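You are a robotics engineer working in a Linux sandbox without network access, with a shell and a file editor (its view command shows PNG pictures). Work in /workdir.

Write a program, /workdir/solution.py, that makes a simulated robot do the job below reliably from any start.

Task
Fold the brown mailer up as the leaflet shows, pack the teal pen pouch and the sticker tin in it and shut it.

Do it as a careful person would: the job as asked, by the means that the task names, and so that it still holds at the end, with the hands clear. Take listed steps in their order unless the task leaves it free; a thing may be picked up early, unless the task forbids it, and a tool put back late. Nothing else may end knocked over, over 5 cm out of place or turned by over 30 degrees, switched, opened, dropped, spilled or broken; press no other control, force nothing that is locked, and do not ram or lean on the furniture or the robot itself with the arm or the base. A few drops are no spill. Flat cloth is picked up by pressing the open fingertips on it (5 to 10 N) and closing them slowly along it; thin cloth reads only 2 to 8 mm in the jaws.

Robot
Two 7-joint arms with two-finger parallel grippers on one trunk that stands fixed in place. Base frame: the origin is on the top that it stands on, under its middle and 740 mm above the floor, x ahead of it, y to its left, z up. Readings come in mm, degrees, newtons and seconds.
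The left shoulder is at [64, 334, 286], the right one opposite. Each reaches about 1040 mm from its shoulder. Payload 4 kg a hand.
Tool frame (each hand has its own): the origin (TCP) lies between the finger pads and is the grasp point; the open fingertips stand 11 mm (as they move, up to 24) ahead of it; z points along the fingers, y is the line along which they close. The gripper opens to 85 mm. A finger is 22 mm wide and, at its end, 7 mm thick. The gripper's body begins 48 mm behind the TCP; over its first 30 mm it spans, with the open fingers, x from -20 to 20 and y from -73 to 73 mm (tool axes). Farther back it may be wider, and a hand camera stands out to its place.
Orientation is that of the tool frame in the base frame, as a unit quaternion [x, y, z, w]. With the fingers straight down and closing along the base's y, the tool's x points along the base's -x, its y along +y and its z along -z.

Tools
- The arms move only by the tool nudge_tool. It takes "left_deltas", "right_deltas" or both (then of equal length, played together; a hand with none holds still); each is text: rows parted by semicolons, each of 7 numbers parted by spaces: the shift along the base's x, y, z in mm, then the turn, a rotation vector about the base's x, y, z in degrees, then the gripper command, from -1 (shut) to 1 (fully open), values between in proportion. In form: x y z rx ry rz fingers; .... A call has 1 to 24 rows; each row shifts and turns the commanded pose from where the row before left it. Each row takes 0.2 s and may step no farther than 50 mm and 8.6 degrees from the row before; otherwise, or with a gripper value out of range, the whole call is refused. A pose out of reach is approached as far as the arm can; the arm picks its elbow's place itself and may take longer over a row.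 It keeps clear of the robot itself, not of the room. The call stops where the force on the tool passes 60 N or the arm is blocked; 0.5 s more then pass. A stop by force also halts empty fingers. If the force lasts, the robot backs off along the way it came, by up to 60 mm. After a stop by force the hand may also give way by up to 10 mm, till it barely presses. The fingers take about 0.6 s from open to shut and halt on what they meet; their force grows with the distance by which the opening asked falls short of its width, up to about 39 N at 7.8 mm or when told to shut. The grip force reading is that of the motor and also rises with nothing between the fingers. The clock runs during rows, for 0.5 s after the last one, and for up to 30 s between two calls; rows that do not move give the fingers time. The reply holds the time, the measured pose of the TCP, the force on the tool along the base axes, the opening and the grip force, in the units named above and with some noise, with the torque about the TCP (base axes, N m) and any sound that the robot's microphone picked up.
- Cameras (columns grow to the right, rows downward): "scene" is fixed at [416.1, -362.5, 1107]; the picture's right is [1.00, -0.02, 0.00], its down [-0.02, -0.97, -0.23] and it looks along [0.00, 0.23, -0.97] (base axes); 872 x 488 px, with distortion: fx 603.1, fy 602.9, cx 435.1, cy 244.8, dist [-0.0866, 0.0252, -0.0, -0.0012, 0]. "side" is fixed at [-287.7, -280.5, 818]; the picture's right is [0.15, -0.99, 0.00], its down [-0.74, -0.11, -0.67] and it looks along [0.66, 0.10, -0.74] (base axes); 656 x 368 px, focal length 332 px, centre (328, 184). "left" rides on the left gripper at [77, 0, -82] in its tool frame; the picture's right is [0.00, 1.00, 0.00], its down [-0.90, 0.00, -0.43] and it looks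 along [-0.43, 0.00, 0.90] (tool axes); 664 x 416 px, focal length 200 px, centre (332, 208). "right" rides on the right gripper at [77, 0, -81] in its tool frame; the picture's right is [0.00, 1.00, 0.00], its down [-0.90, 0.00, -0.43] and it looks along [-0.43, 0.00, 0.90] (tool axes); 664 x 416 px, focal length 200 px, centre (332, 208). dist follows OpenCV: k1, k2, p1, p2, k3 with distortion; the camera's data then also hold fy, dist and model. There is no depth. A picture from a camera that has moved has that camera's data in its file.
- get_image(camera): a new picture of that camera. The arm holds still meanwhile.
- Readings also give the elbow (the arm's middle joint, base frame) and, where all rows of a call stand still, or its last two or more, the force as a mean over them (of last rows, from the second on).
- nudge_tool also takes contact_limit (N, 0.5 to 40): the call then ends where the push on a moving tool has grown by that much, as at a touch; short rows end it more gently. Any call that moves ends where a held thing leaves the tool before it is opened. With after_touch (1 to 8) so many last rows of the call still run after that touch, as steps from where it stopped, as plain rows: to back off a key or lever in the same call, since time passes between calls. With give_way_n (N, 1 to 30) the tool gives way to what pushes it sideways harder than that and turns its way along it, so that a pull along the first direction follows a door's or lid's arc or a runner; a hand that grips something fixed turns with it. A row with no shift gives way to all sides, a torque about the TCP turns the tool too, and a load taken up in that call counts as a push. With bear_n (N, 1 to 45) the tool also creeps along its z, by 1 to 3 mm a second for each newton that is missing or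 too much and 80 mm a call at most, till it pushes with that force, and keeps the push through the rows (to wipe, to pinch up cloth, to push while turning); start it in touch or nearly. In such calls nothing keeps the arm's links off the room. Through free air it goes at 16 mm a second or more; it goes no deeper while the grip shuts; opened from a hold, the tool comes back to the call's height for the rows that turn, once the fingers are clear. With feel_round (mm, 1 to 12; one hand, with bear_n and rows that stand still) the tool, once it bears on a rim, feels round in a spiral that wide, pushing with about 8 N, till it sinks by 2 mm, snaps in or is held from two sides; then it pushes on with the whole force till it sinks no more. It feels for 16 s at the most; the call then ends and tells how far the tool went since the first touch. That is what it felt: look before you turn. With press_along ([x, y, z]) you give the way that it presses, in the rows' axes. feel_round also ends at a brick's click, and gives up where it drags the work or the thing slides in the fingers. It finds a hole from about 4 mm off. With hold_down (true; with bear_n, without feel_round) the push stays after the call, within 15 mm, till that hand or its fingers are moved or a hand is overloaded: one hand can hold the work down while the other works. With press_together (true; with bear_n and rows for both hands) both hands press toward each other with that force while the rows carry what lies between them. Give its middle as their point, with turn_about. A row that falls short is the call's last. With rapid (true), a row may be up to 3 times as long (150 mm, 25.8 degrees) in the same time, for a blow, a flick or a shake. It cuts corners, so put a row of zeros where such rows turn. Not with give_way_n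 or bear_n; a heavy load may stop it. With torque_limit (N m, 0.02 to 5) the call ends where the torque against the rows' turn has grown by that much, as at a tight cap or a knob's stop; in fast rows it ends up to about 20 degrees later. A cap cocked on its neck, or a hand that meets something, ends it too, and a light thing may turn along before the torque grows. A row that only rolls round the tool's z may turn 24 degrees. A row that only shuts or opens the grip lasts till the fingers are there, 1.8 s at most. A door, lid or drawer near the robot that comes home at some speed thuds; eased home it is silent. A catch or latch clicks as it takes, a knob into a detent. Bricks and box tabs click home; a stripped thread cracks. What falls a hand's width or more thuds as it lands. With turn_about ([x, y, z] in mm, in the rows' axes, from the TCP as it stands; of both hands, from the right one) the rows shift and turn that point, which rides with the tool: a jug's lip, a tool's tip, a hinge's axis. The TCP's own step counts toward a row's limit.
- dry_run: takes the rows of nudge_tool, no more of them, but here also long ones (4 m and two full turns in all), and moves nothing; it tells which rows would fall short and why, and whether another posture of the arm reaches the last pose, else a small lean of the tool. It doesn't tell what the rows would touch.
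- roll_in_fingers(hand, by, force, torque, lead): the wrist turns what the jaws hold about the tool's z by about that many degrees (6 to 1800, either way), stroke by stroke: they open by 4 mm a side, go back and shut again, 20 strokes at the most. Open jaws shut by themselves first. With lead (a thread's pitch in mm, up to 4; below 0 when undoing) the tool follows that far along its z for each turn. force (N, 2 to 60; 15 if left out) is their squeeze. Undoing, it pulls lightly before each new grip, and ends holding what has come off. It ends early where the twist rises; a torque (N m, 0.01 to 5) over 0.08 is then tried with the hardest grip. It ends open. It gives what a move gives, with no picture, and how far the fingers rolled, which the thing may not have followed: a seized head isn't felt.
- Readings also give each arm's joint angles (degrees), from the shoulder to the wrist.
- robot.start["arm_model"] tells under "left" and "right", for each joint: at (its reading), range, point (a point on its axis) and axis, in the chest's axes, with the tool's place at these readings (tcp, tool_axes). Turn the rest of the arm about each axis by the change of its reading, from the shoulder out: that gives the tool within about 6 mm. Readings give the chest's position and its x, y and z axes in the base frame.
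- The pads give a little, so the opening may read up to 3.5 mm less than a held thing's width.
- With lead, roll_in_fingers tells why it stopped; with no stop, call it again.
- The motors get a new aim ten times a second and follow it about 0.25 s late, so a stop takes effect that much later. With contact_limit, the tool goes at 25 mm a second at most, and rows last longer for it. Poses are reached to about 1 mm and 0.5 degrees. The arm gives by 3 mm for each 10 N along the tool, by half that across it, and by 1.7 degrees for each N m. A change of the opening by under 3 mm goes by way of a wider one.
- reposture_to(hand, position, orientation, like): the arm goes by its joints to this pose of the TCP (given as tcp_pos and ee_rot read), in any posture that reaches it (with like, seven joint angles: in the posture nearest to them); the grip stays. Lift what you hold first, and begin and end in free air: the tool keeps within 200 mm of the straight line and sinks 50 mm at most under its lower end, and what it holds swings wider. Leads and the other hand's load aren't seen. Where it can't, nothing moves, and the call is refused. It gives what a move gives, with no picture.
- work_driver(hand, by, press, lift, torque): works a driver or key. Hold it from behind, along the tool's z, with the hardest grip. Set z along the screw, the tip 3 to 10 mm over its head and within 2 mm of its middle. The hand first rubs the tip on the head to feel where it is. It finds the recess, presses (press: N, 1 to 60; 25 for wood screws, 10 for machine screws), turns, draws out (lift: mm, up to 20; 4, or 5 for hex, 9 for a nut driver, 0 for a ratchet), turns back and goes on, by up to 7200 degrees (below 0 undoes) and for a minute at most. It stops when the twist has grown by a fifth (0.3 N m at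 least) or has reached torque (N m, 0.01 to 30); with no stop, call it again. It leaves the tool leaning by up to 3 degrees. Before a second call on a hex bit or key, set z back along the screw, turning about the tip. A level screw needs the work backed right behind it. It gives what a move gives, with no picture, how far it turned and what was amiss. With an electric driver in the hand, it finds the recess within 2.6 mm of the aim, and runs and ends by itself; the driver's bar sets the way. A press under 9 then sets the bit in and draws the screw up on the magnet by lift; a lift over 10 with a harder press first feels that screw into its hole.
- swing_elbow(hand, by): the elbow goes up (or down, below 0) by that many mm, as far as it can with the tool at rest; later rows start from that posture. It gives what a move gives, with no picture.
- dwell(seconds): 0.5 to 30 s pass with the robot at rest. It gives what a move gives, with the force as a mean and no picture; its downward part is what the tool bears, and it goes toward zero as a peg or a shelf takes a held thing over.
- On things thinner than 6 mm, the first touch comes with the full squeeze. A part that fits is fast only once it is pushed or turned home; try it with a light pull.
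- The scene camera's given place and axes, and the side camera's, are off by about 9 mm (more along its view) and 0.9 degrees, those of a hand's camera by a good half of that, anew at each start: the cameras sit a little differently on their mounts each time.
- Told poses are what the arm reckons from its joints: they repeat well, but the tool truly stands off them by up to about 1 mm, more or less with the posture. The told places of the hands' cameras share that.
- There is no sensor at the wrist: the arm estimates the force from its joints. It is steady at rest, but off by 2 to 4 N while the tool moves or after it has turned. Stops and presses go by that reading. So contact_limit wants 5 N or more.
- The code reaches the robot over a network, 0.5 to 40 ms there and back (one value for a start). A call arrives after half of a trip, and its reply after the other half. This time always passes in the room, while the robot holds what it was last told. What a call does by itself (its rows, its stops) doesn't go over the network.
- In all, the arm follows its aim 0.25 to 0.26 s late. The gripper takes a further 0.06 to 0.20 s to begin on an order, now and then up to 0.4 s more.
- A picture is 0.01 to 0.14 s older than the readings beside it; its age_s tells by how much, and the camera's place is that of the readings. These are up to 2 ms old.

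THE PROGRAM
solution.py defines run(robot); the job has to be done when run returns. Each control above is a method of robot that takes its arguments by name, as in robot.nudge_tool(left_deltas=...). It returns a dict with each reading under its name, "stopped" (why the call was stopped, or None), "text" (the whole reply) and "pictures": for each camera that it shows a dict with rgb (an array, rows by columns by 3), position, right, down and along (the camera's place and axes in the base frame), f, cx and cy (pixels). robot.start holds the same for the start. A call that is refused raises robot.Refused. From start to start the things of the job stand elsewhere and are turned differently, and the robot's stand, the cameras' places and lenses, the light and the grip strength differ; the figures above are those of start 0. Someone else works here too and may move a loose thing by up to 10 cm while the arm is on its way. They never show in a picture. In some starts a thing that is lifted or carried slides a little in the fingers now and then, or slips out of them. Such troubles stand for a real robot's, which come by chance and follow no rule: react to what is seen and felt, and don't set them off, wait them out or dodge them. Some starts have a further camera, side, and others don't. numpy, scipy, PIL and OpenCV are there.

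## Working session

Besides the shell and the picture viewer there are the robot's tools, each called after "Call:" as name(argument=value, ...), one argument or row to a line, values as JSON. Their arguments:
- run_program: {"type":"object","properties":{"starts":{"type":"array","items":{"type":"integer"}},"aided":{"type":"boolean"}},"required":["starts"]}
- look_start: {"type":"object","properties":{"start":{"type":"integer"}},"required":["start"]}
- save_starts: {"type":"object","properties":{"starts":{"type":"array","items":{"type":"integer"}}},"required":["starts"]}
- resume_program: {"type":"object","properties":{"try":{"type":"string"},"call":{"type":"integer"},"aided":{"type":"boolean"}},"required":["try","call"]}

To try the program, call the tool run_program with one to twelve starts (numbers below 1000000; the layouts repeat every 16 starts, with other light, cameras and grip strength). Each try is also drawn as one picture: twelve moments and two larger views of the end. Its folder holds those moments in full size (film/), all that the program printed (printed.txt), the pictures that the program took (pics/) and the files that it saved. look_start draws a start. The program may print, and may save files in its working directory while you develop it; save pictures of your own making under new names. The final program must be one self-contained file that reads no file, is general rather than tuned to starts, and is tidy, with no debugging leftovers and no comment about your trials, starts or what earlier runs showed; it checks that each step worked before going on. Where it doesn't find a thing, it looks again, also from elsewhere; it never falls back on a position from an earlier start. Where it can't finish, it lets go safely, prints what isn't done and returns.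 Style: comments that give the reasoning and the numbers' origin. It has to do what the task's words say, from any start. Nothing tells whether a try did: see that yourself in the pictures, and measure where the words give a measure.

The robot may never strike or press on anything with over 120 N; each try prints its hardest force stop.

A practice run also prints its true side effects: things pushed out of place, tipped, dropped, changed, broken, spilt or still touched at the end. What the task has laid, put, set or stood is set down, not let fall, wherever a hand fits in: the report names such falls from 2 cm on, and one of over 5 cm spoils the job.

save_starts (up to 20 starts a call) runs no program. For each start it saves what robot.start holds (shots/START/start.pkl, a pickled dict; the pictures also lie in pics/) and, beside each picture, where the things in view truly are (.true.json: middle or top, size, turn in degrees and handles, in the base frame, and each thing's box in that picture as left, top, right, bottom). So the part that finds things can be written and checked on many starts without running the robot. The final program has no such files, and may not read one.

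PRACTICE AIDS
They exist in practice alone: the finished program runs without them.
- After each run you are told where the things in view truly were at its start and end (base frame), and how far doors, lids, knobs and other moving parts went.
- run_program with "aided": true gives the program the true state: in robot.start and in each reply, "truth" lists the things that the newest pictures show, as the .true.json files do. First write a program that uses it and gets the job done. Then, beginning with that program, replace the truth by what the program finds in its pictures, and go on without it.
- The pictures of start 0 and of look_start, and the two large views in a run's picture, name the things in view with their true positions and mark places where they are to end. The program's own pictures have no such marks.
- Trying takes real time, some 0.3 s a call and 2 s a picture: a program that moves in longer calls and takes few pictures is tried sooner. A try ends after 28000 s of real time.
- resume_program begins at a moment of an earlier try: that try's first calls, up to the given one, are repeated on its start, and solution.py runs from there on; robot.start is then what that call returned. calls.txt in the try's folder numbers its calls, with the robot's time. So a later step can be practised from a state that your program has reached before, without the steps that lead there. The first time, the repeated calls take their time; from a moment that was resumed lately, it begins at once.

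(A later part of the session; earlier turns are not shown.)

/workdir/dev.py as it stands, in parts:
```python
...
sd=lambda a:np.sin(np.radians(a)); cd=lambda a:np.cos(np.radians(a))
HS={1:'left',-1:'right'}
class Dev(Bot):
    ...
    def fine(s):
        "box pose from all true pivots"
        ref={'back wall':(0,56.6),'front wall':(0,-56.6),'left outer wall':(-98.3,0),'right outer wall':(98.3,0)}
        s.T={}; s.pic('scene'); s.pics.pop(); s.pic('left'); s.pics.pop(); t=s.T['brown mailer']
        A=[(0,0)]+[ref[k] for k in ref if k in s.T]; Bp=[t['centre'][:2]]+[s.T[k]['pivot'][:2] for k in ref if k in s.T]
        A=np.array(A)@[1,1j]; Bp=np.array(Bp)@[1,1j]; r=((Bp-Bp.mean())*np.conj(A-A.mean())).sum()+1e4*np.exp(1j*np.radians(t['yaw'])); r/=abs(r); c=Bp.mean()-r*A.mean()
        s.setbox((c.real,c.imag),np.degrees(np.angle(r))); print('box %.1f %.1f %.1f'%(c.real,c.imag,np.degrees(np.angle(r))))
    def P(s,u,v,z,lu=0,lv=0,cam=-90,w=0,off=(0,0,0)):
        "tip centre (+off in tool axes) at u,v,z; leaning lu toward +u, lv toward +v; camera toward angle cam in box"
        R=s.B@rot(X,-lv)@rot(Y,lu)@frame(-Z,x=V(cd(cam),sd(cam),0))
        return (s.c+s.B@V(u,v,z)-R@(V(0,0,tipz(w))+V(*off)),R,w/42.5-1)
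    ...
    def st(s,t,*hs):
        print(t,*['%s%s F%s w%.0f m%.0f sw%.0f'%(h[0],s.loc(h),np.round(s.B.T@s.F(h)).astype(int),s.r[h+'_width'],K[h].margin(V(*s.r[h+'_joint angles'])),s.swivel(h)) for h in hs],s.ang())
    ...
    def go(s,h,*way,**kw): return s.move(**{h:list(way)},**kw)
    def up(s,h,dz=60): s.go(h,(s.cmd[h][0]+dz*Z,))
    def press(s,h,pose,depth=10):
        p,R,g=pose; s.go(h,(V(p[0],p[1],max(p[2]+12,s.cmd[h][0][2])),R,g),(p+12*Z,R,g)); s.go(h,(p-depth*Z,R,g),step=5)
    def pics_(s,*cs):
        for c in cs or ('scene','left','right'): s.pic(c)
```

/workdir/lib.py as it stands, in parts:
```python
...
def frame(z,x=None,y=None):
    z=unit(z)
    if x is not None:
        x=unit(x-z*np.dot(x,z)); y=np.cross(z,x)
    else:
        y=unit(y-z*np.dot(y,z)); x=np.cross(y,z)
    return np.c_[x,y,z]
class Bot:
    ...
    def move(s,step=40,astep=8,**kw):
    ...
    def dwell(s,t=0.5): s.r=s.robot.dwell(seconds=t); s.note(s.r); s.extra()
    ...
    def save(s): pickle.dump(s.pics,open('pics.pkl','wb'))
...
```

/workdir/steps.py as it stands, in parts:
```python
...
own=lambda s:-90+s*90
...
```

```bash
cd /workdir; ls v runs start0/pics shots/4 shots/4/pics; cat start0/pics/000_scene.true.json 2>/dev/null | head -50; cat runs/014_start4/calls.txt | cut -c1-100 | tail -40
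```

```text
runs:
002_start0
004_start0
005_start4
006_start4
007_start0
008_start0
009_start0
010_start0
011_start0
012_start4
013_start4
014_start4

shots/4:
pics
start.pkl

shots/4/pics:
000_left.json
000_left.png
000_left.true.json
000_right.json
000_right.png
000_right.true.json
000_scene.json
000_scene.png
000_scene.true.json
000_side.json
000_side.png
000_side.true.json

start0/pics:
000_left.json
000_left.png
000_right.json
000_right.png
000_scene.json
000_scene.png
000_side.json
000_side.png

v:
a.png
all0.png
all1.png
b.png
m.png
39 97.3 s nudge_tool
40 98.8 s nudge_tool
41 98.8 s get_image
42 98.8 s get_image
43 101.8 s nudge_tool
44 102.9 s nudge_tool
45 104.2 s nudge_tool
46 105.2 s nudge_tool
47 107.3 s nudge_tool
48 108.4 s nudge_tool
49 109.4 s nudge_tool
50 110.3 s nudge_tool
51 111.9 s nudge_tool
52 113.1 s nudge_tool
53 114.4 s nudge_tool
54 115.3 s nudge_tool
55 117.4 s nudge_tool
56 118.5 s nudge_tool
57 119.5 s nudge_tool
58 120.5 s nudge_tool
59 120.5 s get_image
60 120.5 s get_image
61 121.5 s dwell
62 124.4 s nudge_tool
63 125.5 s nudge_tool
64 127.1 s nudge_tool
65 128.0 s nudge_tool
66 129.1 s nudge_tool
67 130.2 s nudge_tool
68 131.2 s nudge_tool
69 132.1 s nudge_tool
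70 133.0 s nudge_tool
71 133.9 s nudge_tool
72 135.0 s nudge_tool
73 136.2 s nudge_tool
74 137.3 s nudge_tool
75 138.4 s nudge_tool
76 138.4 s get_image
77 138.4 s get_image
78 138.4 s get_image
```

View /workdir/start0/pics/000_scene.png

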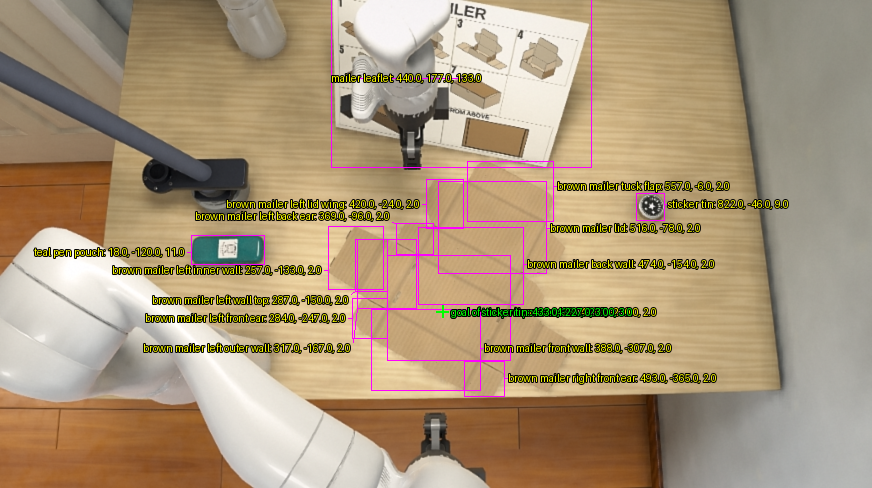

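```bash
cd /workdir; cat >> steps.py <<'EOF'
def back_ear2(b,s):
    A,B=HS[s],HS[-s]; P=b.P
    k=dict(lv=-8,cam=own(s)); kb=dict(lv=-10,cam=own(-s))
    b.move(**{A:[P(s*152,80,90,**k)],B:[P(-s*70,80,90,**kb)]})
    b.press(B,P(-s*70,80,4,**kb),7)
    b.go(A,P(s*152,82,22,**k)); b.go(A,P(s*125,82,22,**k),P(s*105,82,28,**k),P(s*80,82,28,**k),P(s*55,82,22,**k),P(s*50,82,12.5,**k),step=10); b.st('over',A)
    b.go(A,P(s*50,82,90,**k)); b.up(B,85); b.st('rel')
def twist_front(b,E=150):
    def f(e,z,w,r=38): return {h:[b.P(s*(95+r*cd(e)),-56.6+r*sd(e),z,cam=np.degrees(np.arctan2(-sd(e),-s*cd(e))),w=3)[:2]+(w/42.5-1,)] for s,h in HS.items()}
    cat=lambda L:{h:sum([l[h] for l in L],[]) for h in H}
    b.move(**cat([f(90,110,50),f(0,110,50)])); b.move(**f(0,35,50)); b.move(**f(0,35,0)); b.st('pinch',*H)
    for e0,e1 in ((0,90),(90,E)):
        b.move(**cat([f(e,35,0) for e in np.arange(e0+7.5,e1+1,7.5)])); b.st('tw',*H)
    b.pics_('scene')
    b.move(**cat([f(e,35,0) for e in np.arange(E,89,-7.5)])); b.move(**f(90,35,25)); b.move(**f(90,110,25)); b.st('rel')
def back_wall(b,s=1):
    A,B=HS[s],HS[-s]; P=b.P
    k=dict(cam=own(s),lv=-12); kb=dict(lv=-5,lu=-s*5,cam=own(-s),w=60)
    b.move(**{A:[P(s*93,135,90,**k)],B:[P(-s*20,0,90,**kb)]}); b.press(B,P(-s*20,0,5,**kb),10)
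    b.go(A,P(s*93,135,22,**k)); b.st('down',A,B)
    for a in range(0,91,15):
        r,e=66,24
        b.go(A,P(s*93,56.6+r*cd(a)-e*sd(a),1.5+(r-7*sd(a))*sd(a)+e*cd(a),cam=own(s),lv=-12-max(0,a-50)*0.4),step=6); b.st(a,A)
    b.pics_()
EOF
cat > solution.py <<'EOF'
import sys; sys.path.insert(0,'/workdir')
from steps import *
def run(robot):
    b=Dev(robot); b.fine(); back_ear2(b,1); back_ear2(b,-1); b.fine(); twist_front(b); b.fine(); b.dwell(); print('CLOCK',b.r['clock']); back_wall(b,-1); b.save()
EOF
```

```text
(no output)
```

Call:
resume_program(
  try="014_start4",
  call=40,
  aided=true,
)

```text
start 4: the program ran to its end; ended at 156 s after 44 calls; force stops 0; side effects: order box is still touched; order box front is still touched; picture: runs/015_start4/film.png
truly, at the start (base frame, mm): brown mailer middle [227.0, -31.0, 2.0], turned 73.0 degrees; teal pen pouch middle [267.0, -419.0, 11.0], turned 74.0 degrees; brown mailer inside top [223.0, -30.0, 3.0], turned 73.0 degrees; sticker tin middle [101.0, 224.0, 9.0], turned -22.0 degrees; brown mailer right front ear middle [345.0, 58.0, 2.0], turned to -0.0 degrees (shut 90.0, open 0.0); brown mailer right wall top middle [275.0, 127.0, 2.0], turned to 0.0 degrees (shut 90.0, open 0.0); brown mailer right inner wall middle [285.0, 159.0, 2.0], turned to 0.0 degrees (shut 90.0, open 0.0); brown mailer right outer wall middle [265.0, 93.0, 2.0], turned to -0.0 degrees (shut 90.0, open 0.0); brown mailer front wall middle [311.0, -57.0, 2.0], turned to 0.0 degrees (shut 90.0, open 0.0); brown mailer left front ear middle [275.0, -171.0, 2.0], turned to -0.0 degrees (shut 90.0, open 0.0); brown mailer right back ear middle [179.0, 109.0, 2.0], turned to 0.0 degrees (shut 90.0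, open 0.0); brown mailer left inner wall middle [170.0, -222.0, 2.0], turned to 0.0 degrees (shut 90.0, open 0.0); brown mailer left wall top middle [179.0, -189.0, 2.0], turned to 0.0 degrees (shut 90.0, open 0.0); brown mailer left outer wall middle [190.0, -156.0, 2.0], turned to -0.0 degrees (shut 90.0, open 0.0)
truly, at the end (base frame, mm): brown mailer middle [307.0, -3.0, 2.0], turned 92.0 degrees; teal pen pouch middle [267.0, -419.0, 11.0], turned 74.0 degrees; brown mailer inside top [303.0, -3.0, 3.0], turned 92.0 degrees; sticker tin middle [101.0, 224.0, 9.0], turned -22.0 degrees; brown mailer front wall middle [376.0, 0.0, 30.0], turned to 65.9 degrees (shut 90.0, open 0.0); brown mailer left back ear middle [224.0, -104.0, 26.0], turned to 82.8 degrees (shut 90.0, open 0.0); brown mailer left front ear middle [357.0, -102.0, 39.0], turned to 76.5 degrees (shut 90.0, open 0.0); brown mailer right front ear middle [349.0, 100.0, 39.0], turned to 76.4 degrees (shut 90.0, open 0.0); brown mailer left outer wall middle [312.0, -133.0, 2.0], turned to 0.2 degrees (shut 90.0, open 0.0); brown mailer back wall middle [219.0, -6.0, 2.0], turned to 0.1 degrees (shut 90.0, open 0.0); brown mailer right outer wall middle [302.0, 127.0, 2.0], turned to 0.1 degrees (shut 90.0, open 0.0); brown mailer left wall top middle [313.0, -167.0, 2.0], turned to 0.5 degrees (shut 90.0, open 0.0); brown mailer right back ear middle [217.0, 90.0, 27.0], turned to 86.3 degrees (shut 90.0, open 0.0); brown mailer left inner wall middle [315.0, -202.0, 2.0], turned to -0.0 degrees (shut 90.0, open 0.0); brown mailer left lid wing middle [137.0, -120.0, 2.0], turned to 0.6 degrees (shut 90.0, open 0.0); brown mailer right inner wall middle [299.0, 196.0, 2.0], turned to -0.0 degrees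 (shut 90.0, open 0.0)
truly, parts that move: brown mailer right front ear turns from 90 (shut) to 0 (open) degrees: -0 at the start, -9.8 to 149.3 on the way, 76.4 at the end; brown mailer right wall top turns from 90 (shut) to 0 (open) degrees: 0 at the start, 0 to 0.4 on the way, 0.3 at the end; brown mailer right inner wall turns from 90 (shut) to 0 (open) degrees: 0 at the start, 0 to 0 on the way, -0 at the end; brown mailer right outer wall turns from 90 (shut) to 0 (open) degrees: -0 at the start, -0.1 to 0.7 on the way, 0.1 at the end; brown mailer front wall turns from 90 (shut) to 0 (open) degrees: 0 at the start, 0 to 139.7 on the way, 65.9 at the end; brown mailer left front ear turns from 90 (shut) to 0 (open) degrees: -0 at the start, -9.8 to 150.2 on the way, 76.5 at the end; brown mailer right back ear turns from 90 (shut) to 0 (open) degrees: 0 at the start, 0 to 171.2 on the way, 86.3 at the end; brown mailer left inner wall turns from 90 (shut) to 0 (open) degrees: 0 at the start, 0 to 0 on the way, -0 at the end
box 305.2 -2.0 90.0
over l[50.3 81.2 12.1] F[ 5 -2  2] w0 m21 sw3 fw=83 lbe=45 rbe=171 305,-2,2 y90 t0 
rel rbe=86
over r[-49.1  82.1  12.9] F[ 0 -1 -1] w0 m20 sw-1 lbe=169
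rel lbe=85
box 305.2 -2.0 90.0
pinch l[133.6 -55.1  35.4] F[ 5 -1  0] w3 m24 sw23 r[-133.2  -56.    35.3] F[-1 -1  0] w3 m24 sw-19 fw=90 304,-2,2 y90 t0 
tw l[ 95.  -18.   35.1] F[ 3 -3  0] w3 m22 sw7 r[-94.7 -18.9  35.3] F[ 2 -2 -2] w3 m22 sw-4 rfe=89 lfe=90 305,-2,2 y91 t0 
tw l[ 61.  -36.8  35.8] F[ 1 -2  1] w3 m29 sw-2 r[-61.  -37.7  35.5] F[ 2  1 -1] w3 m29 sw6 rfe=149 lfe=150 305,-2,2 y90 t0 
rel rfe=77 fw=83 lfe=77 306,-1,2 y91 t0 
box 305.6 -1.4 90.5
CLOCK 139.9
down r[-92.7 135.4  21.5] F[ 3 -1 -1] w0 m11 sw0 l[18.7 -5.8  2.9] F[ 6 -6 14] w62 m28 sw1 fw=65 305,-2,2 y91 t0 
0 r[-94.4 126.4  25.8] F[0 6 2] w0 m12 sw1 bw=2
15 r[-93.4 114.5  40.7] F[1 2 1] w0 m14 sw1 306,-3,2 y92 t0 
30 r[-93.  102.5  53.5] F[ 1  2 -2] w0 m16 sw2 
45 r[-93.2  86.   61.1] F[ 0 -2 -2] w0 m18 sw3 lbe=83 bw=0 307,-3,2 y92 t0 
60 r[-92.9  68.6  65.6] F[ 1 -1 -2] w0 m24 sw2 
75 r[-93.5  50.2  65.2] F[ 1 -1 -2] w0 m31 sw2 
90 r[-94.   32.6  60.3] F[-1  0 -2] w0 m38 sw2
```

```bash
cd /workdir; python3 viz.py all 2 0.8
```

```text
(no output)
```

View /workdir/v/m.png

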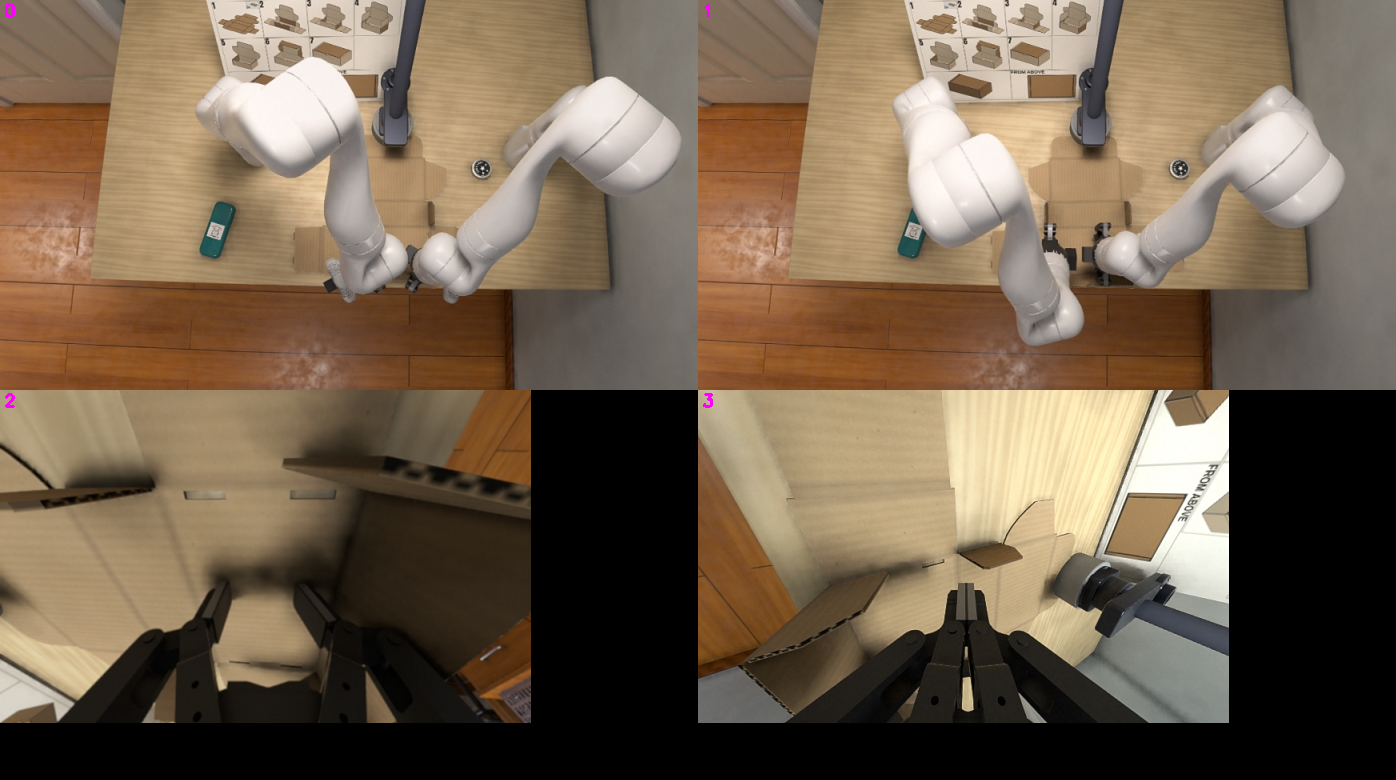

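```bash
cd /workdir; grep -n "139.9" runs/015_start4/calls.txt; cat >> steps.py <<'EOF'
def back_wall(b,s=1):
    A,B=HS[s],HS[-s]; P=b.P
    k=dict(cam=own(s),lu=s*4); kb=dict(cam=-90,w=70)
    b.move(**{A:[P(s*96,135,100,lv=-5,**k)],B:[P(-s*15,-12,100,**kb)]}); b.press(B,P(-s*15,-12,3,**kb),10)
    b.go(A,P(s*96,135,12,lv=-5,**k)); b.st('down',A,B)
    for a in list(range(0,91,10))+[95]:
        b.go(A,P(s*96,56.6+64*cd(a+23)+11.5-5*cd(a),1.5+64*sd(a+23)-15,lv=-5-max(0,a-40)*0.2,**k),step=6); b.st(a,A)
        if a==50: break
    b.pics_()
EOF
cat > solution.py <<'EOF'
import sys; sys.path.insert(0,'/workdir')
from steps import *
def run(robot):
    b=Dev(robot); b.fine(); back_wall(b,-1); b.save()
EOF
```

```text
70:70 139.9 s dwell
```

```bash
cd /workdir; cat >> steps.py <<'EOF'
def back_wall(b,s=1):
    A,B=HS[s],HS[-s]; P=b.P
    k=dict(cam=-90,lu=s*4,off=(11,0,0)); kb=dict(cam=-90,w=70,lu=-s*8)
    b.move(**{A:[P(s*96,128,100,lv=0,**k)],B:[P(-s*25,-12,100,**kb)]}); b.press(B,P(-s*25,-12,8,**kb),10)
    b.go(A,P(s*96,128,21,lv=0,**k)); b.st('down',A,B)
    def at(a,h=55.5,e=20): return P(s*96,56.6+h*cd(a)-e*sd(a),1.5+h*sd(a)+e*cd(a),lv=-max(0,a-15)*0.33,**k)
    for a in range(0,91,15):
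        b.go(A,*[at(max(0,a-d)) for d in (10,5,0)],step=6); b.st(a,A)
    b.pics_()
EOF
```

```text
(no output)
```

Call:
resume_program(
  try="015_start4",
  call=70,
  aided=true,
)

```text
start 4: the program ran to its end; ended at 154 s after 16 calls; force stops 0; side effects: order box is still touched; picture: runs/016_start4/film.png
truly, at the start (base frame, mm): brown mailer middle [227.0, -31.0, 2.0], turned 73.0 degrees; teal pen pouch middle [267.0, -419.0, 11.0], turned 74.0 degrees; brown mailer inside top [223.0, -30.0, 3.0], turned 73.0 degrees; sticker tin middle [101.0, 224.0, 9.0], turned -22.0 degrees; brown mailer right front ear middle [345.0, 58.0, 2.0], turned to -0.0 degrees (shut 90.0, open 0.0); brown mailer right wall top middle [275.0, 127.0, 2.0], turned to 0.0 degrees (shut 90.0, open 0.0); brown mailer right inner wall middle [285.0, 159.0, 2.0], turned to 0.0 degrees (shut 90.0, open 0.0); brown mailer right outer wall middle [265.0, 93.0, 2.0], turned to -0.0 degrees (shut 90.0, open 0.0); brown mailer front wall middle [311.0, -57.0, 2.0], turned to 0.0 degrees (shut 90.0, open 0.0); brown mailer left front ear middle [275.0, -171.0, 2.0], turned to -0.0 degrees (shut 90.0, open 0.0); brown mailer right back ear middle [179.0, 109.0, 2.0], turned to 0.0 degrees (shut 90.0, open 0.0); brown mailer left inner wall middle [170.0, -222.0, 2.0], turned to 0.0 degrees (shut 90.0, open 0.0); brown mailer left wall top middle [179.0, -189.0, 2.0], turned to 0.0 degrees (shut 90.0, open 0.0); brown mailer left outer wall middle [190.0, -156.0, 2.0], turned to -0.0 degrees (shut 90.0, open 0.0)
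truly, at the end (base frame, mm): brown mailer middle [308.0, -9.0, 2.0], turned 92.0 degrees; teal pen pouch middle [267.0, -419.0, 11.0], turned 74.0 degrees; brown mailer inside top [304.0, -9.0, 3.0], turned 92.0 degrees; sticker tin middle [101.0, 224.0, 9.0], turned -22.0 degrees; brown mailer front wall middle [368.0, -7.0, 33.0], turned to 82.8 degrees (shut 90.0, open 0.0); brown mailer left back ear middle [224.0, -108.0, 27.0], turned to 85.1 degrees (shut 90.0, open 0.0); brown mailer right front ear middle [342.0, 97.0, 34.0], turned to 68.1 degrees (shut 90.0, open 0.0); brown mailer left front ear middle [347.0, -108.0, 35.0], turned to 76.5 degrees (shut 90.0, open 0.0); brown mailer right outer wall middle [304.0, 121.0, 2.0], turned to 0.0 degrees (shut 90.0, open 0.0); brown mailer left outer wall middle [312.0, -139.0, 2.0], turned to 0.0 degrees (shut 90.0, open 0.0); brown mailer back wall middle [220.0, -12.0, 2.0], turned to -0.0 degrees (shut 90.0, open 0.0); brown mailer right back ear middle [218.0, 85.0, 27.0], turned to 86.3 degrees (shut 90.0, open 0.0); brown mailer left wall top middle [313.0, -174.0, 2.0], turned to 0.6 degrees (shut 90.0, open 0.0); brown mailer right wall top middle [302.0, 156.0, 2.0], turned to 0.4 degrees (shut 90.0, open 0.0); brown mailer left inner wall middle [314.0, -208.0, 2.0], turned to -0.0 degrees (shut 90.0, open 0.0); brown mailer left lid wing middle [137.0, -125.0, 2.0], turned to 0.6 degrees (shut 90.0, open 0.0)
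truly, parts that move: brown mailer right front ear turns from 90 (shut) to 0 (open) degrees: -0 at the start, -0.7 to 149.3 on the way, 68.1 at the end; brown mailer right wall top turns from 90 (shut) to 0 (open) degrees: 0 at the start, 0 to 0.4 on the way, 0.4 at the end; brown mailer right inner wall turns from 90 (shut) to 0 (open) degrees: 0 at the start, 0 to 0 on the way, -0 at the end; brown mailer right outer wall turns from 90 (shut) to 0 (open) degrees: -0 at the start, -0 to 0.3 on the way, 0 at the end; brown mailer front wall turns from 90 (shut) to 0 (open) degrees: 0 at the start, 0 to 89.8 on the way, 82.8 at the end; brown mailer left front ear turns from 90 (shut) to 0 (open) degrees: -0 at the start, -0.7 to 150.2 on the way, 76.5 at the end; brown mailer right back ear turns from 90 (shut) to 0 (open) degrees: 0 at the start, 0 to 171.2 on the way, 86.3 at the end; brown mailer left inner wall turns from 90 (shut) to 0 (open) degrees: 0 at the start, 0 to 0 on the way, -0 at the end
box 305.6 -1.4 90.5
down r[-96.7 139.   20.9] F[ 0  1 -1] w0 m0 sw-4 l[ 26.2 -12.7   1.2] F[ 7 -4  5] w73 m23 sw8 rfe=68 lfe=77 fw=83 rbe=86 lbe=85 305,-8,2 y90 t0 
0 r[-96.6 122.6  21.4] F[ 3  0 -2] w0 m2 sw-4 307,-9,2 y92 t0 
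15 r[-96.4 115.   35.6] F[ 2 -1 -3] w0 m3 sw-5 
30 r[-96.3 104.7  48.5] F[1 1 1] w0 m8 sw-9 308,-9,2 y92 t0 
45 r[-96.   91.6  57. ] F[ 3  1 -2] w0 m14 sw-13 
60 r[-96.4  77.1  63.3] F[ 1 -2 -4] w0 m20 sw-15 
75 r[-96.6  61.2  64.4] F[ 2  0 -1] w0 m25 sw-17 
90 r[-96.1  45.8  62.2] F[ 2 -1 -2] w0 m31 sw-19
```

```bash
cd /workdir; cat >> steps.py <<'EOF'
def ear_grip(b,s,a,lean,w,cam=90,e=33,h=33,back=0,dz=0):
    p,R,g=b.P(s*95,56.6+h*cd(a)-e*sd(a),1.5+h*sd(a)+e*cd(a)+dz,lv=-lean,cam=cam,w=3); return (p-back*R[:,2],R,w/42.5-1)
def back_wall(b,s=1):
    A,B=HS[s],HS[-s]; k=dict(e=20,h=30); G=lambda *a,**kw:ear_grip(b,*a,**kw)
    b.go(A,G(s,0,0,50,cam=-90+s*90,back=90,**k),G(s,0,0,50,cam=-90+s*135,back=90,**k),G(s,0,0,50,back=90,**k)); b.st('pre',A)
    b.go(A,G(s,0,0,50,**k)); b.go(A,G(s,0,0,0,**k)); b.st('pinch',A)
    b.go(A,*[G(s,a,a,0,**k) for a in range(5,56,5)]); b.st('55',A)
    b.go(B,G(-s,55,0,50,cam=-90,back=80),G(-s,55,0,50,cam=-90)); b.go(B,G(-s,55,0,0,cam=-90)); b.st('pinch',B)
    b.go(A,G(s,55,55,40,**k)); b.go(A,G(s,55,55,40,back=90,**k),b.P(s*150,-60,130,cam=90,lv=-20),b.P(s*150,-60,130,cam=own(s)))
    b.go(B,*[G(-s,a,a-55,0,cam=-90) for a in range(60,91,5)]); b.st('90',B)
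    b.go(B,G(-s,90,35,0,cam=-90,dz=-6)); b.st('hold',B)
def side1(b,s):
    A=HS[s]; P=b.P; k=dict(cam=own(s),lv=-8,off=(-11,0,0)); r=127.5; v=0
    b.go(A,P(s*238,v,100,**k),P(s*238,v,12,**k),P(s*238,v,0,**k)); b.go(A,P(s*(98.3+r),v,0,**k),step=3); b.st('push',A)
    b.go(A,*[P(s*(98.3+(r-a*.25)*cd(a)),v,(r-a*.25)*sd(a),**k) for a in range(3,31,3)]); b.st('30',A)
    b.go(A,*[P(s*(98.3+(r-a*.25-(a-30)*.2)*cd(a)),v,(r-a*.25-(a-30)*.2)*sd(a),**k) for a in range(35,91,5)]); b.st('90',A)
    b.go(A,P(s*60,v,85,**k),P(s*35,v,68,**k),P(s*35,v,50,**k),step=10); b.st('over',A); b.pics_()
    b.go(A,P(s*35,v,70,**k),P(s*100,v,100,**k),P(s*170,v,100,**k),step=20); b.st('rel')
def side2(b,s):
    A=HS[s]
    def Q(u1,u2,z): return b.P(s*(u1+u2)/2,-5,z,w=u2-u1)
    b.go(A,Q(180,240,110),Q(180,240,72)); b.go(A,Q(58,118,72),step=15); b.st('sweep',A)
    b.go(A,Q(58,118,55),step=6); b.go(A,Q(58,110,53),Q(58,102,50)); b.go(A,Q(58,102,30),step=5); b.st('down',A); b.pics_()
    b.go(A,*[Q(u,101,30) for u in range(62,91,4)]); b.st('close',A)
    b.go(A,Q(90,100,30)[:2]+(-1,)); b.st('shut',A); print(b.r['text'][-200:])
    b.go(A,Q(75,115,30)); b.go(A,Q(75,115,100)); b.st('rel'); b.pics_()
EOF
cat > solution.py <<'EOF'
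import sys; sys.path.insert(0,'/workdir')
from steps import *
def run(robot):
    b=Dev(robot); b.fine(); back_wall(b,1); b.fine(); side1(b,1); side2(b,1); b.save()
EOF
```

```text
(no output)
```

Call:
resume_program(
  try="015_start4",
  call=70,
  aided=true,
)

```text
start 4: the program ran to its end; ended at 199 s after 39 calls; force stops 0; side effects: order box left back ear is still touched; picture: runs/017_start4/film.png
truly, at the start (base frame, mm): brown mailer middle [227.0, -31.0, 2.0], turned 73.0 degrees; teal pen pouch middle [267.0, -419.0, 11.0], turned 74.0 degrees; brown mailer inside top [223.0, -30.0, 3.0], turned 73.0 degrees; sticker tin middle [101.0, 224.0, 9.0], turned -22.0 degrees; brown mailer right front ear middle [345.0, 58.0, 2.0], turned to -0.0 degrees (shut 90.0, open 0.0); brown mailer right wall top middle [275.0, 127.0, 2.0], turned to 0.0 degrees (shut 90.0, open 0.0); brown mailer right inner wall middle [285.0, 159.0, 2.0], turned to 0.0 degrees (shut 90.0, open 0.0); brown mailer right outer wall middle [265.0, 93.0, 2.0], turned to -0.0 degrees (shut 90.0, open 0.0); brown mailer front wall middle [311.0, -57.0, 2.0], turned to 0.0 degrees (shut 90.0, open 0.0); brown mailer left front ear middle [275.0, -171.0, 2.0], turned to -0.0 degrees (shut 90.0, open 0.0); brown mailer right back ear middle [179.0, 109.0, 2.0], turned to 0.0 degrees (shut 90.0, open 0.0); brown mailer left inner wall middle [170.0, -222.0, 2.0], turned to 0.0 degrees (shut 90.0, open 0.0); brown mailer left wall top middle [179.0, -189.0, 2.0], turned to 0.0 degrees (shut 90.0, open 0.0); brown mailer left outer wall middle [190.0, -156.0, 2.0], turned to -0.0 degrees (shut 90.0, open 0.0)
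truly, at the end (base frame, mm): brown mailer middle [336.0, -1.0, 2.0], turned 90.0 degrees; teal pen pouch middle [267.0, -419.0, 11.0], turned 74.0 degrees; brown mailer inside top [332.0, -1.0, 3.0], turned 90.0 degrees; sticker tin middle [101.0, 224.0, 9.0], turned -22.0 degrees; brown mailer left back ear middle [277.0, -96.0, 41.0], turned to 90.2 degrees (shut 90.0, open 0.0); brown mailer right inner wall middle [335.0, 114.0, 82.0], turned to 37.1 degrees (shut 90.0, open 0.0); brown mailer left outer wall middle [337.0, -131.0, 2.0], turned to 0.3 degrees (shut 90.0, open 0.0); brown mailer left front ear middle [378.0, -101.0, 37.0], turned to 76.5 degrees (shut 90.0, open 0.0); brown mailer right front ear middle [377.0, 100.0, 37.0], turned to 76.5 degrees (shut 90.0, open 0.0); brown mailer right outer wall middle [335.0, 116.0, 27.0], turned to 53.3 degrees (shut 90.0, open 0.0); brown mailer left wall top middle [337.0, -166.0, 2.0], turned to 0.6 degrees (shut 90.0, open 0.0); brown mailer right back ear middle [275.0, 95.0, 41.0], turned to 86.5 degrees (shut 90.0, open 0.0); brown mailer left lid wing middle [197.0, -112.0, 86.0], turned to 0.6 degrees (shut 90.0, open 0.0); brown mailer back wall middle [257.0, -2.0, 24.0], turned to 45.5 degrees (shut 90.0, open 0.0); brown mailer left inner wall middle [337.0, -200.0, 2.0], turned to -0.0 degrees (shut 90.0, open 0.0); brown mailer lid middle [197.0, -2.0, 86.0], turned to 0.2 degrees (shut 90.0, open 0.0)
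truly, parts that move: brown mailer right front ear turns from 90 (shut) to 0 (open) degrees: -0 at the start, -0 to 131.8 on the way, 76.5 at the end; brown mailer right wall top turns from 90 (shut) to 0 (open) degrees: 0 at the start, 0 to 77.6 on the way, 41.2 at the end; brown mailer right inner wall turns from 90 (shut) to 0 (open) degrees: 0 at the start, 0 to 65.9 on the way, 37.1 at the end; brown mailer right outer wall turns from 90 (shut) to 0 (open) degrees: -0 at the start, -0 to 98.1 on the way, 53.3 at the end; brown mailer front wall turns from 90 (shut) to 0 (open) degrees: 0 at the start, 0 to 82.8 on the way, 73.7 at the end; brown mailer left front ear turns from 90 (shut) to 0 (open) degrees: -0 at the start, -0 to 76.8 on the way, 76.5 at the end; brown mailer right back ear turns from 90 (shut) to 0 (open) degrees: 0 at the start, 0 to 131.4 on the way, 86.5 at the end; brown mailer left inner wall turns from 90 (shut) to 0 (open) degrees: 0 at the start, 0 to 0 on the way, -0 at the end
box 305.6 -1.4 90.5
pre l[ 95.   85.8 115.2] F[3 2 0] w50 m-1 sw-51 rfe=77 lfe=77 fw=83 rbe=86 lbe=85 306,-1,2 y91 t0 
pinch l[95.7 86.  22.2] F[2 1 0] w3 m8 sw-49 rbe=90 306,0,2 y91 t0 
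55 l[94.7 56.  39.7] F[3 6 7] w3 m12 sw-45 bw=9 lid=-12 330,-2,6 y90 t5 
pinch r[-94.7  48.6  47.8] F[ 1 -2 -1] w3 m16 sw-25 rfe=75 lbe=90 331,-2,6 y90 t5 
90 r[-95.   21.9  41.7] F[-1 -2 17] w3 m46 sw-48 fw=81 rbe=86 bw=46 lid=0 335,-1,2 y91 t0 
hold r[-94.8  21.9  41.1] F[-2 -3 29] w3 m47 sw-48 
box 335.2 -1.7 90.7
push l[239.4  -0.1   0.8] F[12 -1  5] w0 m16 sw-21 335,-2,2 y90 t0 
30 l[214.8  -0.1  60. ] F[7 0 0] w0 m19 sw-23 rwt=30 riw=15 row=7 336,-2,2 y90 t0 
90 l[109.8   0.1  93.6] F[ 5 -1  0] w0 m30 sw-24 rwt=78 row=43
over l[41.3  0.5 55.5] F[-2  2 12] w0 m36 sw-26 rfe=116 rbe=131 rwt=49 riw=60 row=94
rel rfe=76 rbe=86 rwt=41 riw=27 row=44
sweep l[87.3 -5.8 73.2] F[ 5 -2  2] w61 m26 sw-11 rfe=96 fw=77 rbe=111 rwt=51 riw=34 row=91
STOP stopped in row 4 (left hand): the held thing left the tool; the commanded pose is now the measured one
down l[74.  -6.3 38.5] F[ 0  0 18] w53 m26 sw-11 rfe=132 fw=74 rbe=115 rwt=25 riw=62 row=98
close l[85.9 -7.1 42.5] F[-6  0 19] w53 m24 sw-10 rfe=96 rbe=108 riw=64 row=92 337,1,2 y90 t0 
shut l[86.3 -7.2 41.6] F[-5  0 17] w53 m24 sw-10 rfe=94 rbe=109 riw=66
elbow: [429.9, -350.8, 485.0]
left joints allow a turn about the tool's z of: [280.0, -200.0]
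chest position: [-0.1, -0.1, 285.7]
chest axes: [[1.0, 0.0, 0.0002], [0.0, 1.0, 0.0], [-0.0002, 0.0, 1.0]]
rel rfe=76 rbe=86 rwt=41 riw=37 row=53 336,-1,2 y90 t0
```

```bash
cd /workdir; python3 viz.py "[0,1,2,4]" 2 0.8; ls runs/017_start4/film; sed -n 70,90p runs/017_start4/calls.txt | tr '\n' ';'
```

```text
00_139s.png
01_140s.png
02_148s.png
03_157s.png
04_164s.png
05_173s.png
06_173s.png
07_176s.png
08_185s.png
09_189s.png
10_198s.png
11_199s.png
70 139.9 s dwell;71 139.9 s get_image;72 140.0 s get_image;73 145.5 s nudge_tool;74 146.6 s nudge_tool;75 147.9 s nudge_tool;76 150.7 s nudge_tool;77 153.8 s nudge_tool;78 155.2 s nudge_tool;79 157.1 s nudge_tool;80 161.7 s nudge_tool;81 163.6 s nudge_tool;82 164.3 s nudge_tool;83 164.3 s get_image;84 164.3 s get_image;85 166.3 s nudge_tool;86 167.8 s nudge_tool;87 170.3 s nudge_tool;88 173.2 s nudge_tool;89 175.8 s nudge_tool;90 175.8 s get_image;
```

View /workdir/v/m.png

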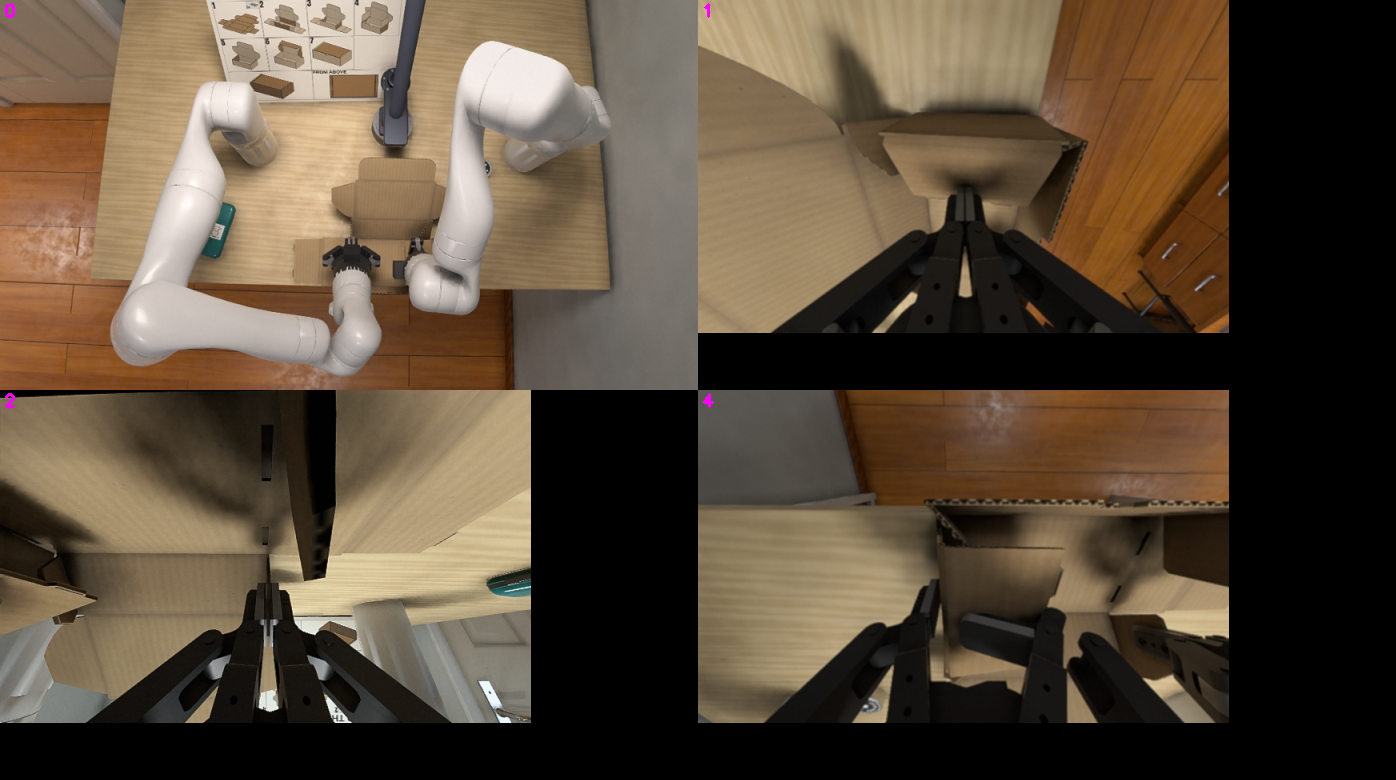

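```bash
cd /workdir
cat >> steps.py <<'EOF'
def back_wall(b,s=-1):
    A,B=HS[s],HS[-s]; G=lambda *a,**kw:ear_grip(b,*a,cam=-90,**kw)
    k=dict(e=22,h=28); k2=dict(e=25,h=22); k3=dict(e=27,h=24)
    b.go(A,G(s,0,0,50,back=90,**k)); b.go(A,G(s,0,0,50,**k)); b.go(A,G(s,0,0,0,**k)); b.st('pinch',A)
    b.c[0]=345; b.go(A,G(s,0,0,0,**k),step=10); b.st('fwd')
    b.go(A,*[G(s,a,a,0,**k) for a in range(5,31,5)]); b.st('30',A)
    b.go(B,G(-s,30,0,50,back=80,**k2),G(-s,30,0,50,**k2)); b.go(B,G(-s,30,0,0,**k2)); b.st('pinch',B)
    b.go(A,G(s,30,30,40,**k)); b.go(A,G(s,30,30,40,back=60,**k))
    b.go(B,*[G(-s,a,a-30,0,**k2) for a in range(35,61,5)]); b.st('60',B)
    b.go(A,G(s,60,0,40,back=60,**k3),G(s,60,0,40,**k3)); b.go(A,G(s,60,0,0,**k3)); b.st('pinch',A)
    b.go(B,G(-s,60,30,40,**k2)); b.go(B,G(-s,60,30,40,back=80,**k2),b.P(-s*170,-40,130,cam=own(-s)))
    b.go(A,*[G(s,a,a-60,0,**k3) for a in range(65,91,5)]); b.st('90',A)
    b.go(A,G(s,90,30,0,dz=-5,**k3)); b.st('hold',A)
def side2(b,s):
    A=HS[s]
    def Q(u1,u2,z): return b.P(s*(u1+u2)/2,-5,z,w=u2-u1)
    b.go(A,Q(180,240,110),Q(180,240,74)); b.go(A,Q(58,118,74),step=15); b.st('sweep',A); b.pic(A)
    b.go(A,Q(58,118,55),step=6); b.st('d',A); b.pic(A); b.go(A,Q(58,110,53),Q(58,102,50)); b.go(A,Q(58,102,30),step=5); b.st('down',A); b.pic(A)
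    b.go(A,*[Q(u,101,30) for u in range(62,91,4)]); b.st('close',A)
    b.go(A,Q(90,100,30)[:2]+(-1,)); b.st('shut',A)
    b.go(A,Q(75,115,30)); b.go(A,Q(75,115,100)); b.st('rel'); b.pic(A)
EOF
sed -i "s/b.st('over',A); b.pics_()/b.st('over',A)/" steps.py
cat > solution.py <<'EOF'
import sys; sys.path.insert(0,'/workdir')
from steps import *
def run(robot):
    b=Dev(robot); b.fine(); back_wall(b,-1); b.fine(); side1(b,1); side2(b,1); b.save()
EOF
```

```text
(no output)
```

Call:
resume_program(
  try="015_start4",
  call=70,
  aided=true,
)

```text
start 4: the program ran to its end; ended at 191 s after 39 calls; force stops 0; side effects: order box left back ear is still touched; picture: runs/018_start4/film.png
truly, at the start (base frame, mm): brown mailer middle [227.0, -31.0, 2.0], turned 73.0 degrees; teal pen pouch middle [267.0, -419.0, 11.0], turned 74.0 degrees; brown mailer inside top [223.0, -30.0, 3.0], turned 73.0 degrees; sticker tin middle [101.0, 224.0, 9.0], turned -22.0 degrees; brown mailer right front ear middle [345.0, 58.0, 2.0], turned to -0.0 degrees (shut 90.0, open 0.0); brown mailer right wall top middle [275.0, 127.0, 2.0], turned to 0.0 degrees (shut 90.0, open 0.0); brown mailer right inner wall middle [285.0, 159.0, 2.0], turned to 0.0 degrees (shut 90.0, open 0.0); brown mailer right outer wall middle [265.0, 93.0, 2.0], turned to -0.0 degrees (shut 90.0, open 0.0); brown mailer front wall middle [311.0, -57.0, 2.0], turned to 0.0 degrees (shut 90.0, open 0.0); brown mailer left front ear middle [275.0, -171.0, 2.0], turned to -0.0 degrees (shut 90.0, open 0.0); brown mailer right back ear middle [179.0, 109.0, 2.0], turned to 0.0 degrees (shut 90.0, open 0.0); brown mailer left inner wall middle [170.0, -222.0, 2.0], turned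 to 0.0 degrees (shut 90.0, open 0.0); brown mailer left wall top middle [179.0, -189.0, 2.0], turned to 0.0 degrees (shut 90.0, open 0.0); brown mailer left outer wall middle [190.0, -156.0, 2.0], turned to -0.0 degrees (shut 90.0, open 0.0)
truly, at the end (base frame, mm): brown mailer middle [349.0, -2.0, 2.0], turned 91.0 degrees; teal pen pouch middle [267.0, -419.0, 11.0], turned 74.0 degrees; brown mailer inside top [345.0, -2.0, 3.0], turned 91.0 degrees; sticker tin middle [101.0, 224.0, 9.0], turned -22.0 degrees; brown mailer left back ear middle [319.0, -97.0, 32.0], turned to 90.3 degrees (shut 90.0, open 0.0); brown mailer left front ear middle [388.0, -103.0, 35.0], turned to 76.4 degrees (shut 90.0, open 0.0); brown mailer left outer wall middle [351.0, -132.0, 2.0], turned to 0.0 degrees (shut 90.0, open 0.0); brown mailer right lid wing middle [291.0, 108.0, 120.0], turned to 0.5 degrees (shut 90.0, open 0.0); brown mailer left lid wing middle [293.0, -113.0, 120.0], turned to 0.6 degrees (shut 90.0, open 0.0); brown mailer left wall top middle [351.0, -167.0, 2.0], turned to 0.6 degrees (shut 90.0, open 0.0); brown mailer right front ear middle [386.0, 99.0, 35.0], turned to 76.6 degrees (shut 90.0, open 0.0); brown mailer right back ear middle [317.0, 94.0, 32.0], turned to 86.6 degrees (shut 90.0, open 0.0); brown mailer back wall middle [293.0, -3.0, 33.0], turned to 89.6 degrees (shut 90.0, open 0.0); brown mailer lid middle [292.0, -3.0, 119.0], turned to -0.3 degrees (shut 90.0, open 0.0); brown mailer left inner wall middle [351.0, -201.0, 2.0], turned to -0.0 degrees (shut 90.0, open 0.0); brown mailer right inner wall middle [348.0, 181.0, 45.0], turned to 2.7 degrees (shut 90.0, open 0.0)
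truly, parts that move: brown mailer right front ear turns from 90 (shut) to 0 (open) degrees: -0 at the start, -0 to 89.3 on the way, 76.6 at the end; brown mailer right wall top turns from 90 (shut) to 0 (open) degrees: 0 at the start, 0 to 79.4 on the way, 38 at the end; brown mailer right inner wall turns from 90 (shut) to 0 (open) degrees: 0 at the start, 0 to 15.3 on the way, 2.7 at the end; brown mailer right outer wall turns from 90 (shut) to 0 (open) degrees: -0 at the start, -0 to 41.1 on the way, 12.1 at the end; brown mailer front wall turns from 90 (shut) to 0 (open) degrees: 0 at the start, 0 to 82.8 on the way, 80.8 at the end; brown mailer left front ear turns from 90 (shut) to 0 (open) degrees: -0 at the start, -0 to 76.8 on the way, 76.4 at the end; brown mailer right back ear turns from 90 (shut) to 0 (open) degrees: 0 at the start, 0 to 90.6 on the way, 86.6 at the end; brown mailer left inner wall turns from 90 (shut) to 0 (open) degrees: 0 at the start, 0 to 0 on the way, -0 at the end
box 305.6 -1.4 90.5
pinch r[-95.3  84.7  23.2] F[ 2 -2  0] w3 m9 sw-4 rfe=77 lfe=77 fw=83 rbe=86 lbe=90 306,-2,2 y90 t0 
fwd 346,-2,2 y90 t0 
30 r[-95.3  68.6  35.2] F[ 3 -1  0] w3 m39 sw-18 bw=28 347,-2,2 y91 t1 
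pinch l[94.5 63.1 34.6] F[ 2 -4  1] w3 m17 sw7 rbe=90 346,-1,2 y91 t1 
60 l[95.  45.2 34.2] F[4 0 3] w3 m44 sw19 lbe=85 bw=57 349,0,2 y91 t0 
pinch r[-94.6  45.   36.1] F[ 2 -2 -1] w3 m19 sw-8 lbe=89
90 r[-95.6  29.2  28. ] F[ 0 -1  7] w3 m47 sw-21 rbe=86 bw=88 349,-2,2 y91 t0 
hold r[-95.5  28.9  27.7] F[-1 -1 17] w3 m48 sw-21 
box 348.8 -1.9 91.1
push l[239.9  -0.5   1.1] F[11 -1  0] w0 m19 sw-0 
30 l[215.3   0.1  60.2] F[ 8 -2  0] w0 m23 sw-1 rwt=31 riw=15 row=6
90 l[110.1  -0.5  93.3] F[ 6 -3  1] w0 m34 sw0 rwt=79 row=41 350,-2,2 y91 t0 
over l[46.3 -0.2 50.8] F[ 3 -1  0] w0 m39 sw1 fw=81 row=15
rel bw=89 rwt=38 riw=2
sweep l[87.9 -4.8 73.5] F[ 5 -1  0] w61 m29 sw8 row=12
d l[87.7 -4.9 54.5] F[ 3 -2  0] w61 m28 sw9 
down l[79.4 -5.1 29.5] F[ 3 -3  0] w44 m28 sw9 rfe=84
close l[95.7 -5.8 29.1] F[ 3 -2  0] w11 m26 sw8 349,-2,2 y91 t0 
shut l[94.5 -5.4 29.6] F[ 3 -2  0] w3 m26 sw8 rfe=89 rbe=89
rel rfe=77 rbe=87
```

```bash
cd /workdir; sed -n 84,96p runs/018_start4/calls.txt | tr '\n' ';'; cat >> steps.py <<'EOF'
def chain(o,t,i,r):
    d=lambda a:V(cd(a),sd(a))
    return V(98.3,1.5)+63*d(o)+6.8*d(o+t)+r*d(o+t+i)+1.5*d(o+t+i-90)
def side1b(b,s):
    A=HS[s]; P=b.P; k=dict(cam=own(s),lv=-8); v=0
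    def at(o,t,i):
        a=o+t+i; u,z=chain(o,t,i,62)-V(0,24) if a<90 else chain(o,t,i,38)
        return P(s*(u+11),v,z,**k) if a<=180 else P(s*(u-11),v,z,**k)
    b.go(A,P(s*95,v,110,**k),P(s*225,v,110,**k),P(s*225,v,45,**k))
    b.go(A,at(12,38,3),at(25,39,4),at(40,40,5),at(55,41,6),at(70,42,8),at(82,44,9),at(92,45,10),step=10); b.st('up',A)
    b.go(A,at(92,50,22),at(92,55,33),P(s*42,v,66,**k),step=8); b.st('flat',A)
    b.go(A,at(92,60,45),at(92,66,54),at(92,72,63),step=6); b.st('135',A)
    b.go(A,at(90,80,75),step=6); b.st('155',A); b.pic(A)
    b.go(A,at(92,72,63),P(s*42,v,68,**k),P(s*100,v,100,**k),P(s*170,v,100,**k),step=20); b.st('rel')
def side2(b,s,lean=15):
    A=HS[s]
    def Q(u1,w,z,l=lean): return b.P(s*u1,-5,z,w=w,lu=s*l,lv=-8,off=(0,s*w/2,0))
    b.go(A,Q(160,50,110),Q(160,50,76)); b.st('pre',A); b.go(A,Q(110,50,76),step=10); b.st('sweep',A); b.pic(A); b.go(A,Q(56,50,72),step=10); b.st('sweep',A); b.pic(A)
    b.go(A,Q(55,50,50),step=6); b.st('d',A); b.pic(A); b.go(A,Q(53,48,32,0),step=5,astep=3); b.st('down',A); b.pic(A)
    b.go(A,*[Q(u,101-u,32,0) for u in range(58,91,4)]); b.st('close',A)
    b.go(A,Q(90,10,32,0)[:2]+(-1,)); b.st('shut',A)
    b.go(A,Q(75,40,32,0)); b.go(A,Q(75,40,100,0)); b.st('rel'); b.pic(A)
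EOF
python3 -c "
from dev import *
R=frame(-Z,x=V(0,-1,0)); print(R[:,1])"
cat > solution.py <<'EOF'
import sys; sys.path.insert(0,'/workdir')
from steps import *
def run(robot):
    b=Dev(robot); b.fine(); side1b(b,1); side2(b,1); b.save()
EOF
tail -1 runs/018_start4/calls.txt
```

```text
84 156.0 s nudge_tool;85 157.2 s nudge_tool;86 160.6 s nudge_tool;87 162.3 s nudge_tool;88 163.1 s nudge_tool;89 163.1 s get_image;90 163.1 s get_image;91 165.0 s nudge_tool;92 166.5 s nudge_tool;93 169.1 s nudge_tool;94 172.0 s nudge_tool;95 174.5 s nudge_tool;96 176.8 s nudge_tool;[-1.  0.  0.]
109 191.4 s get_image
```

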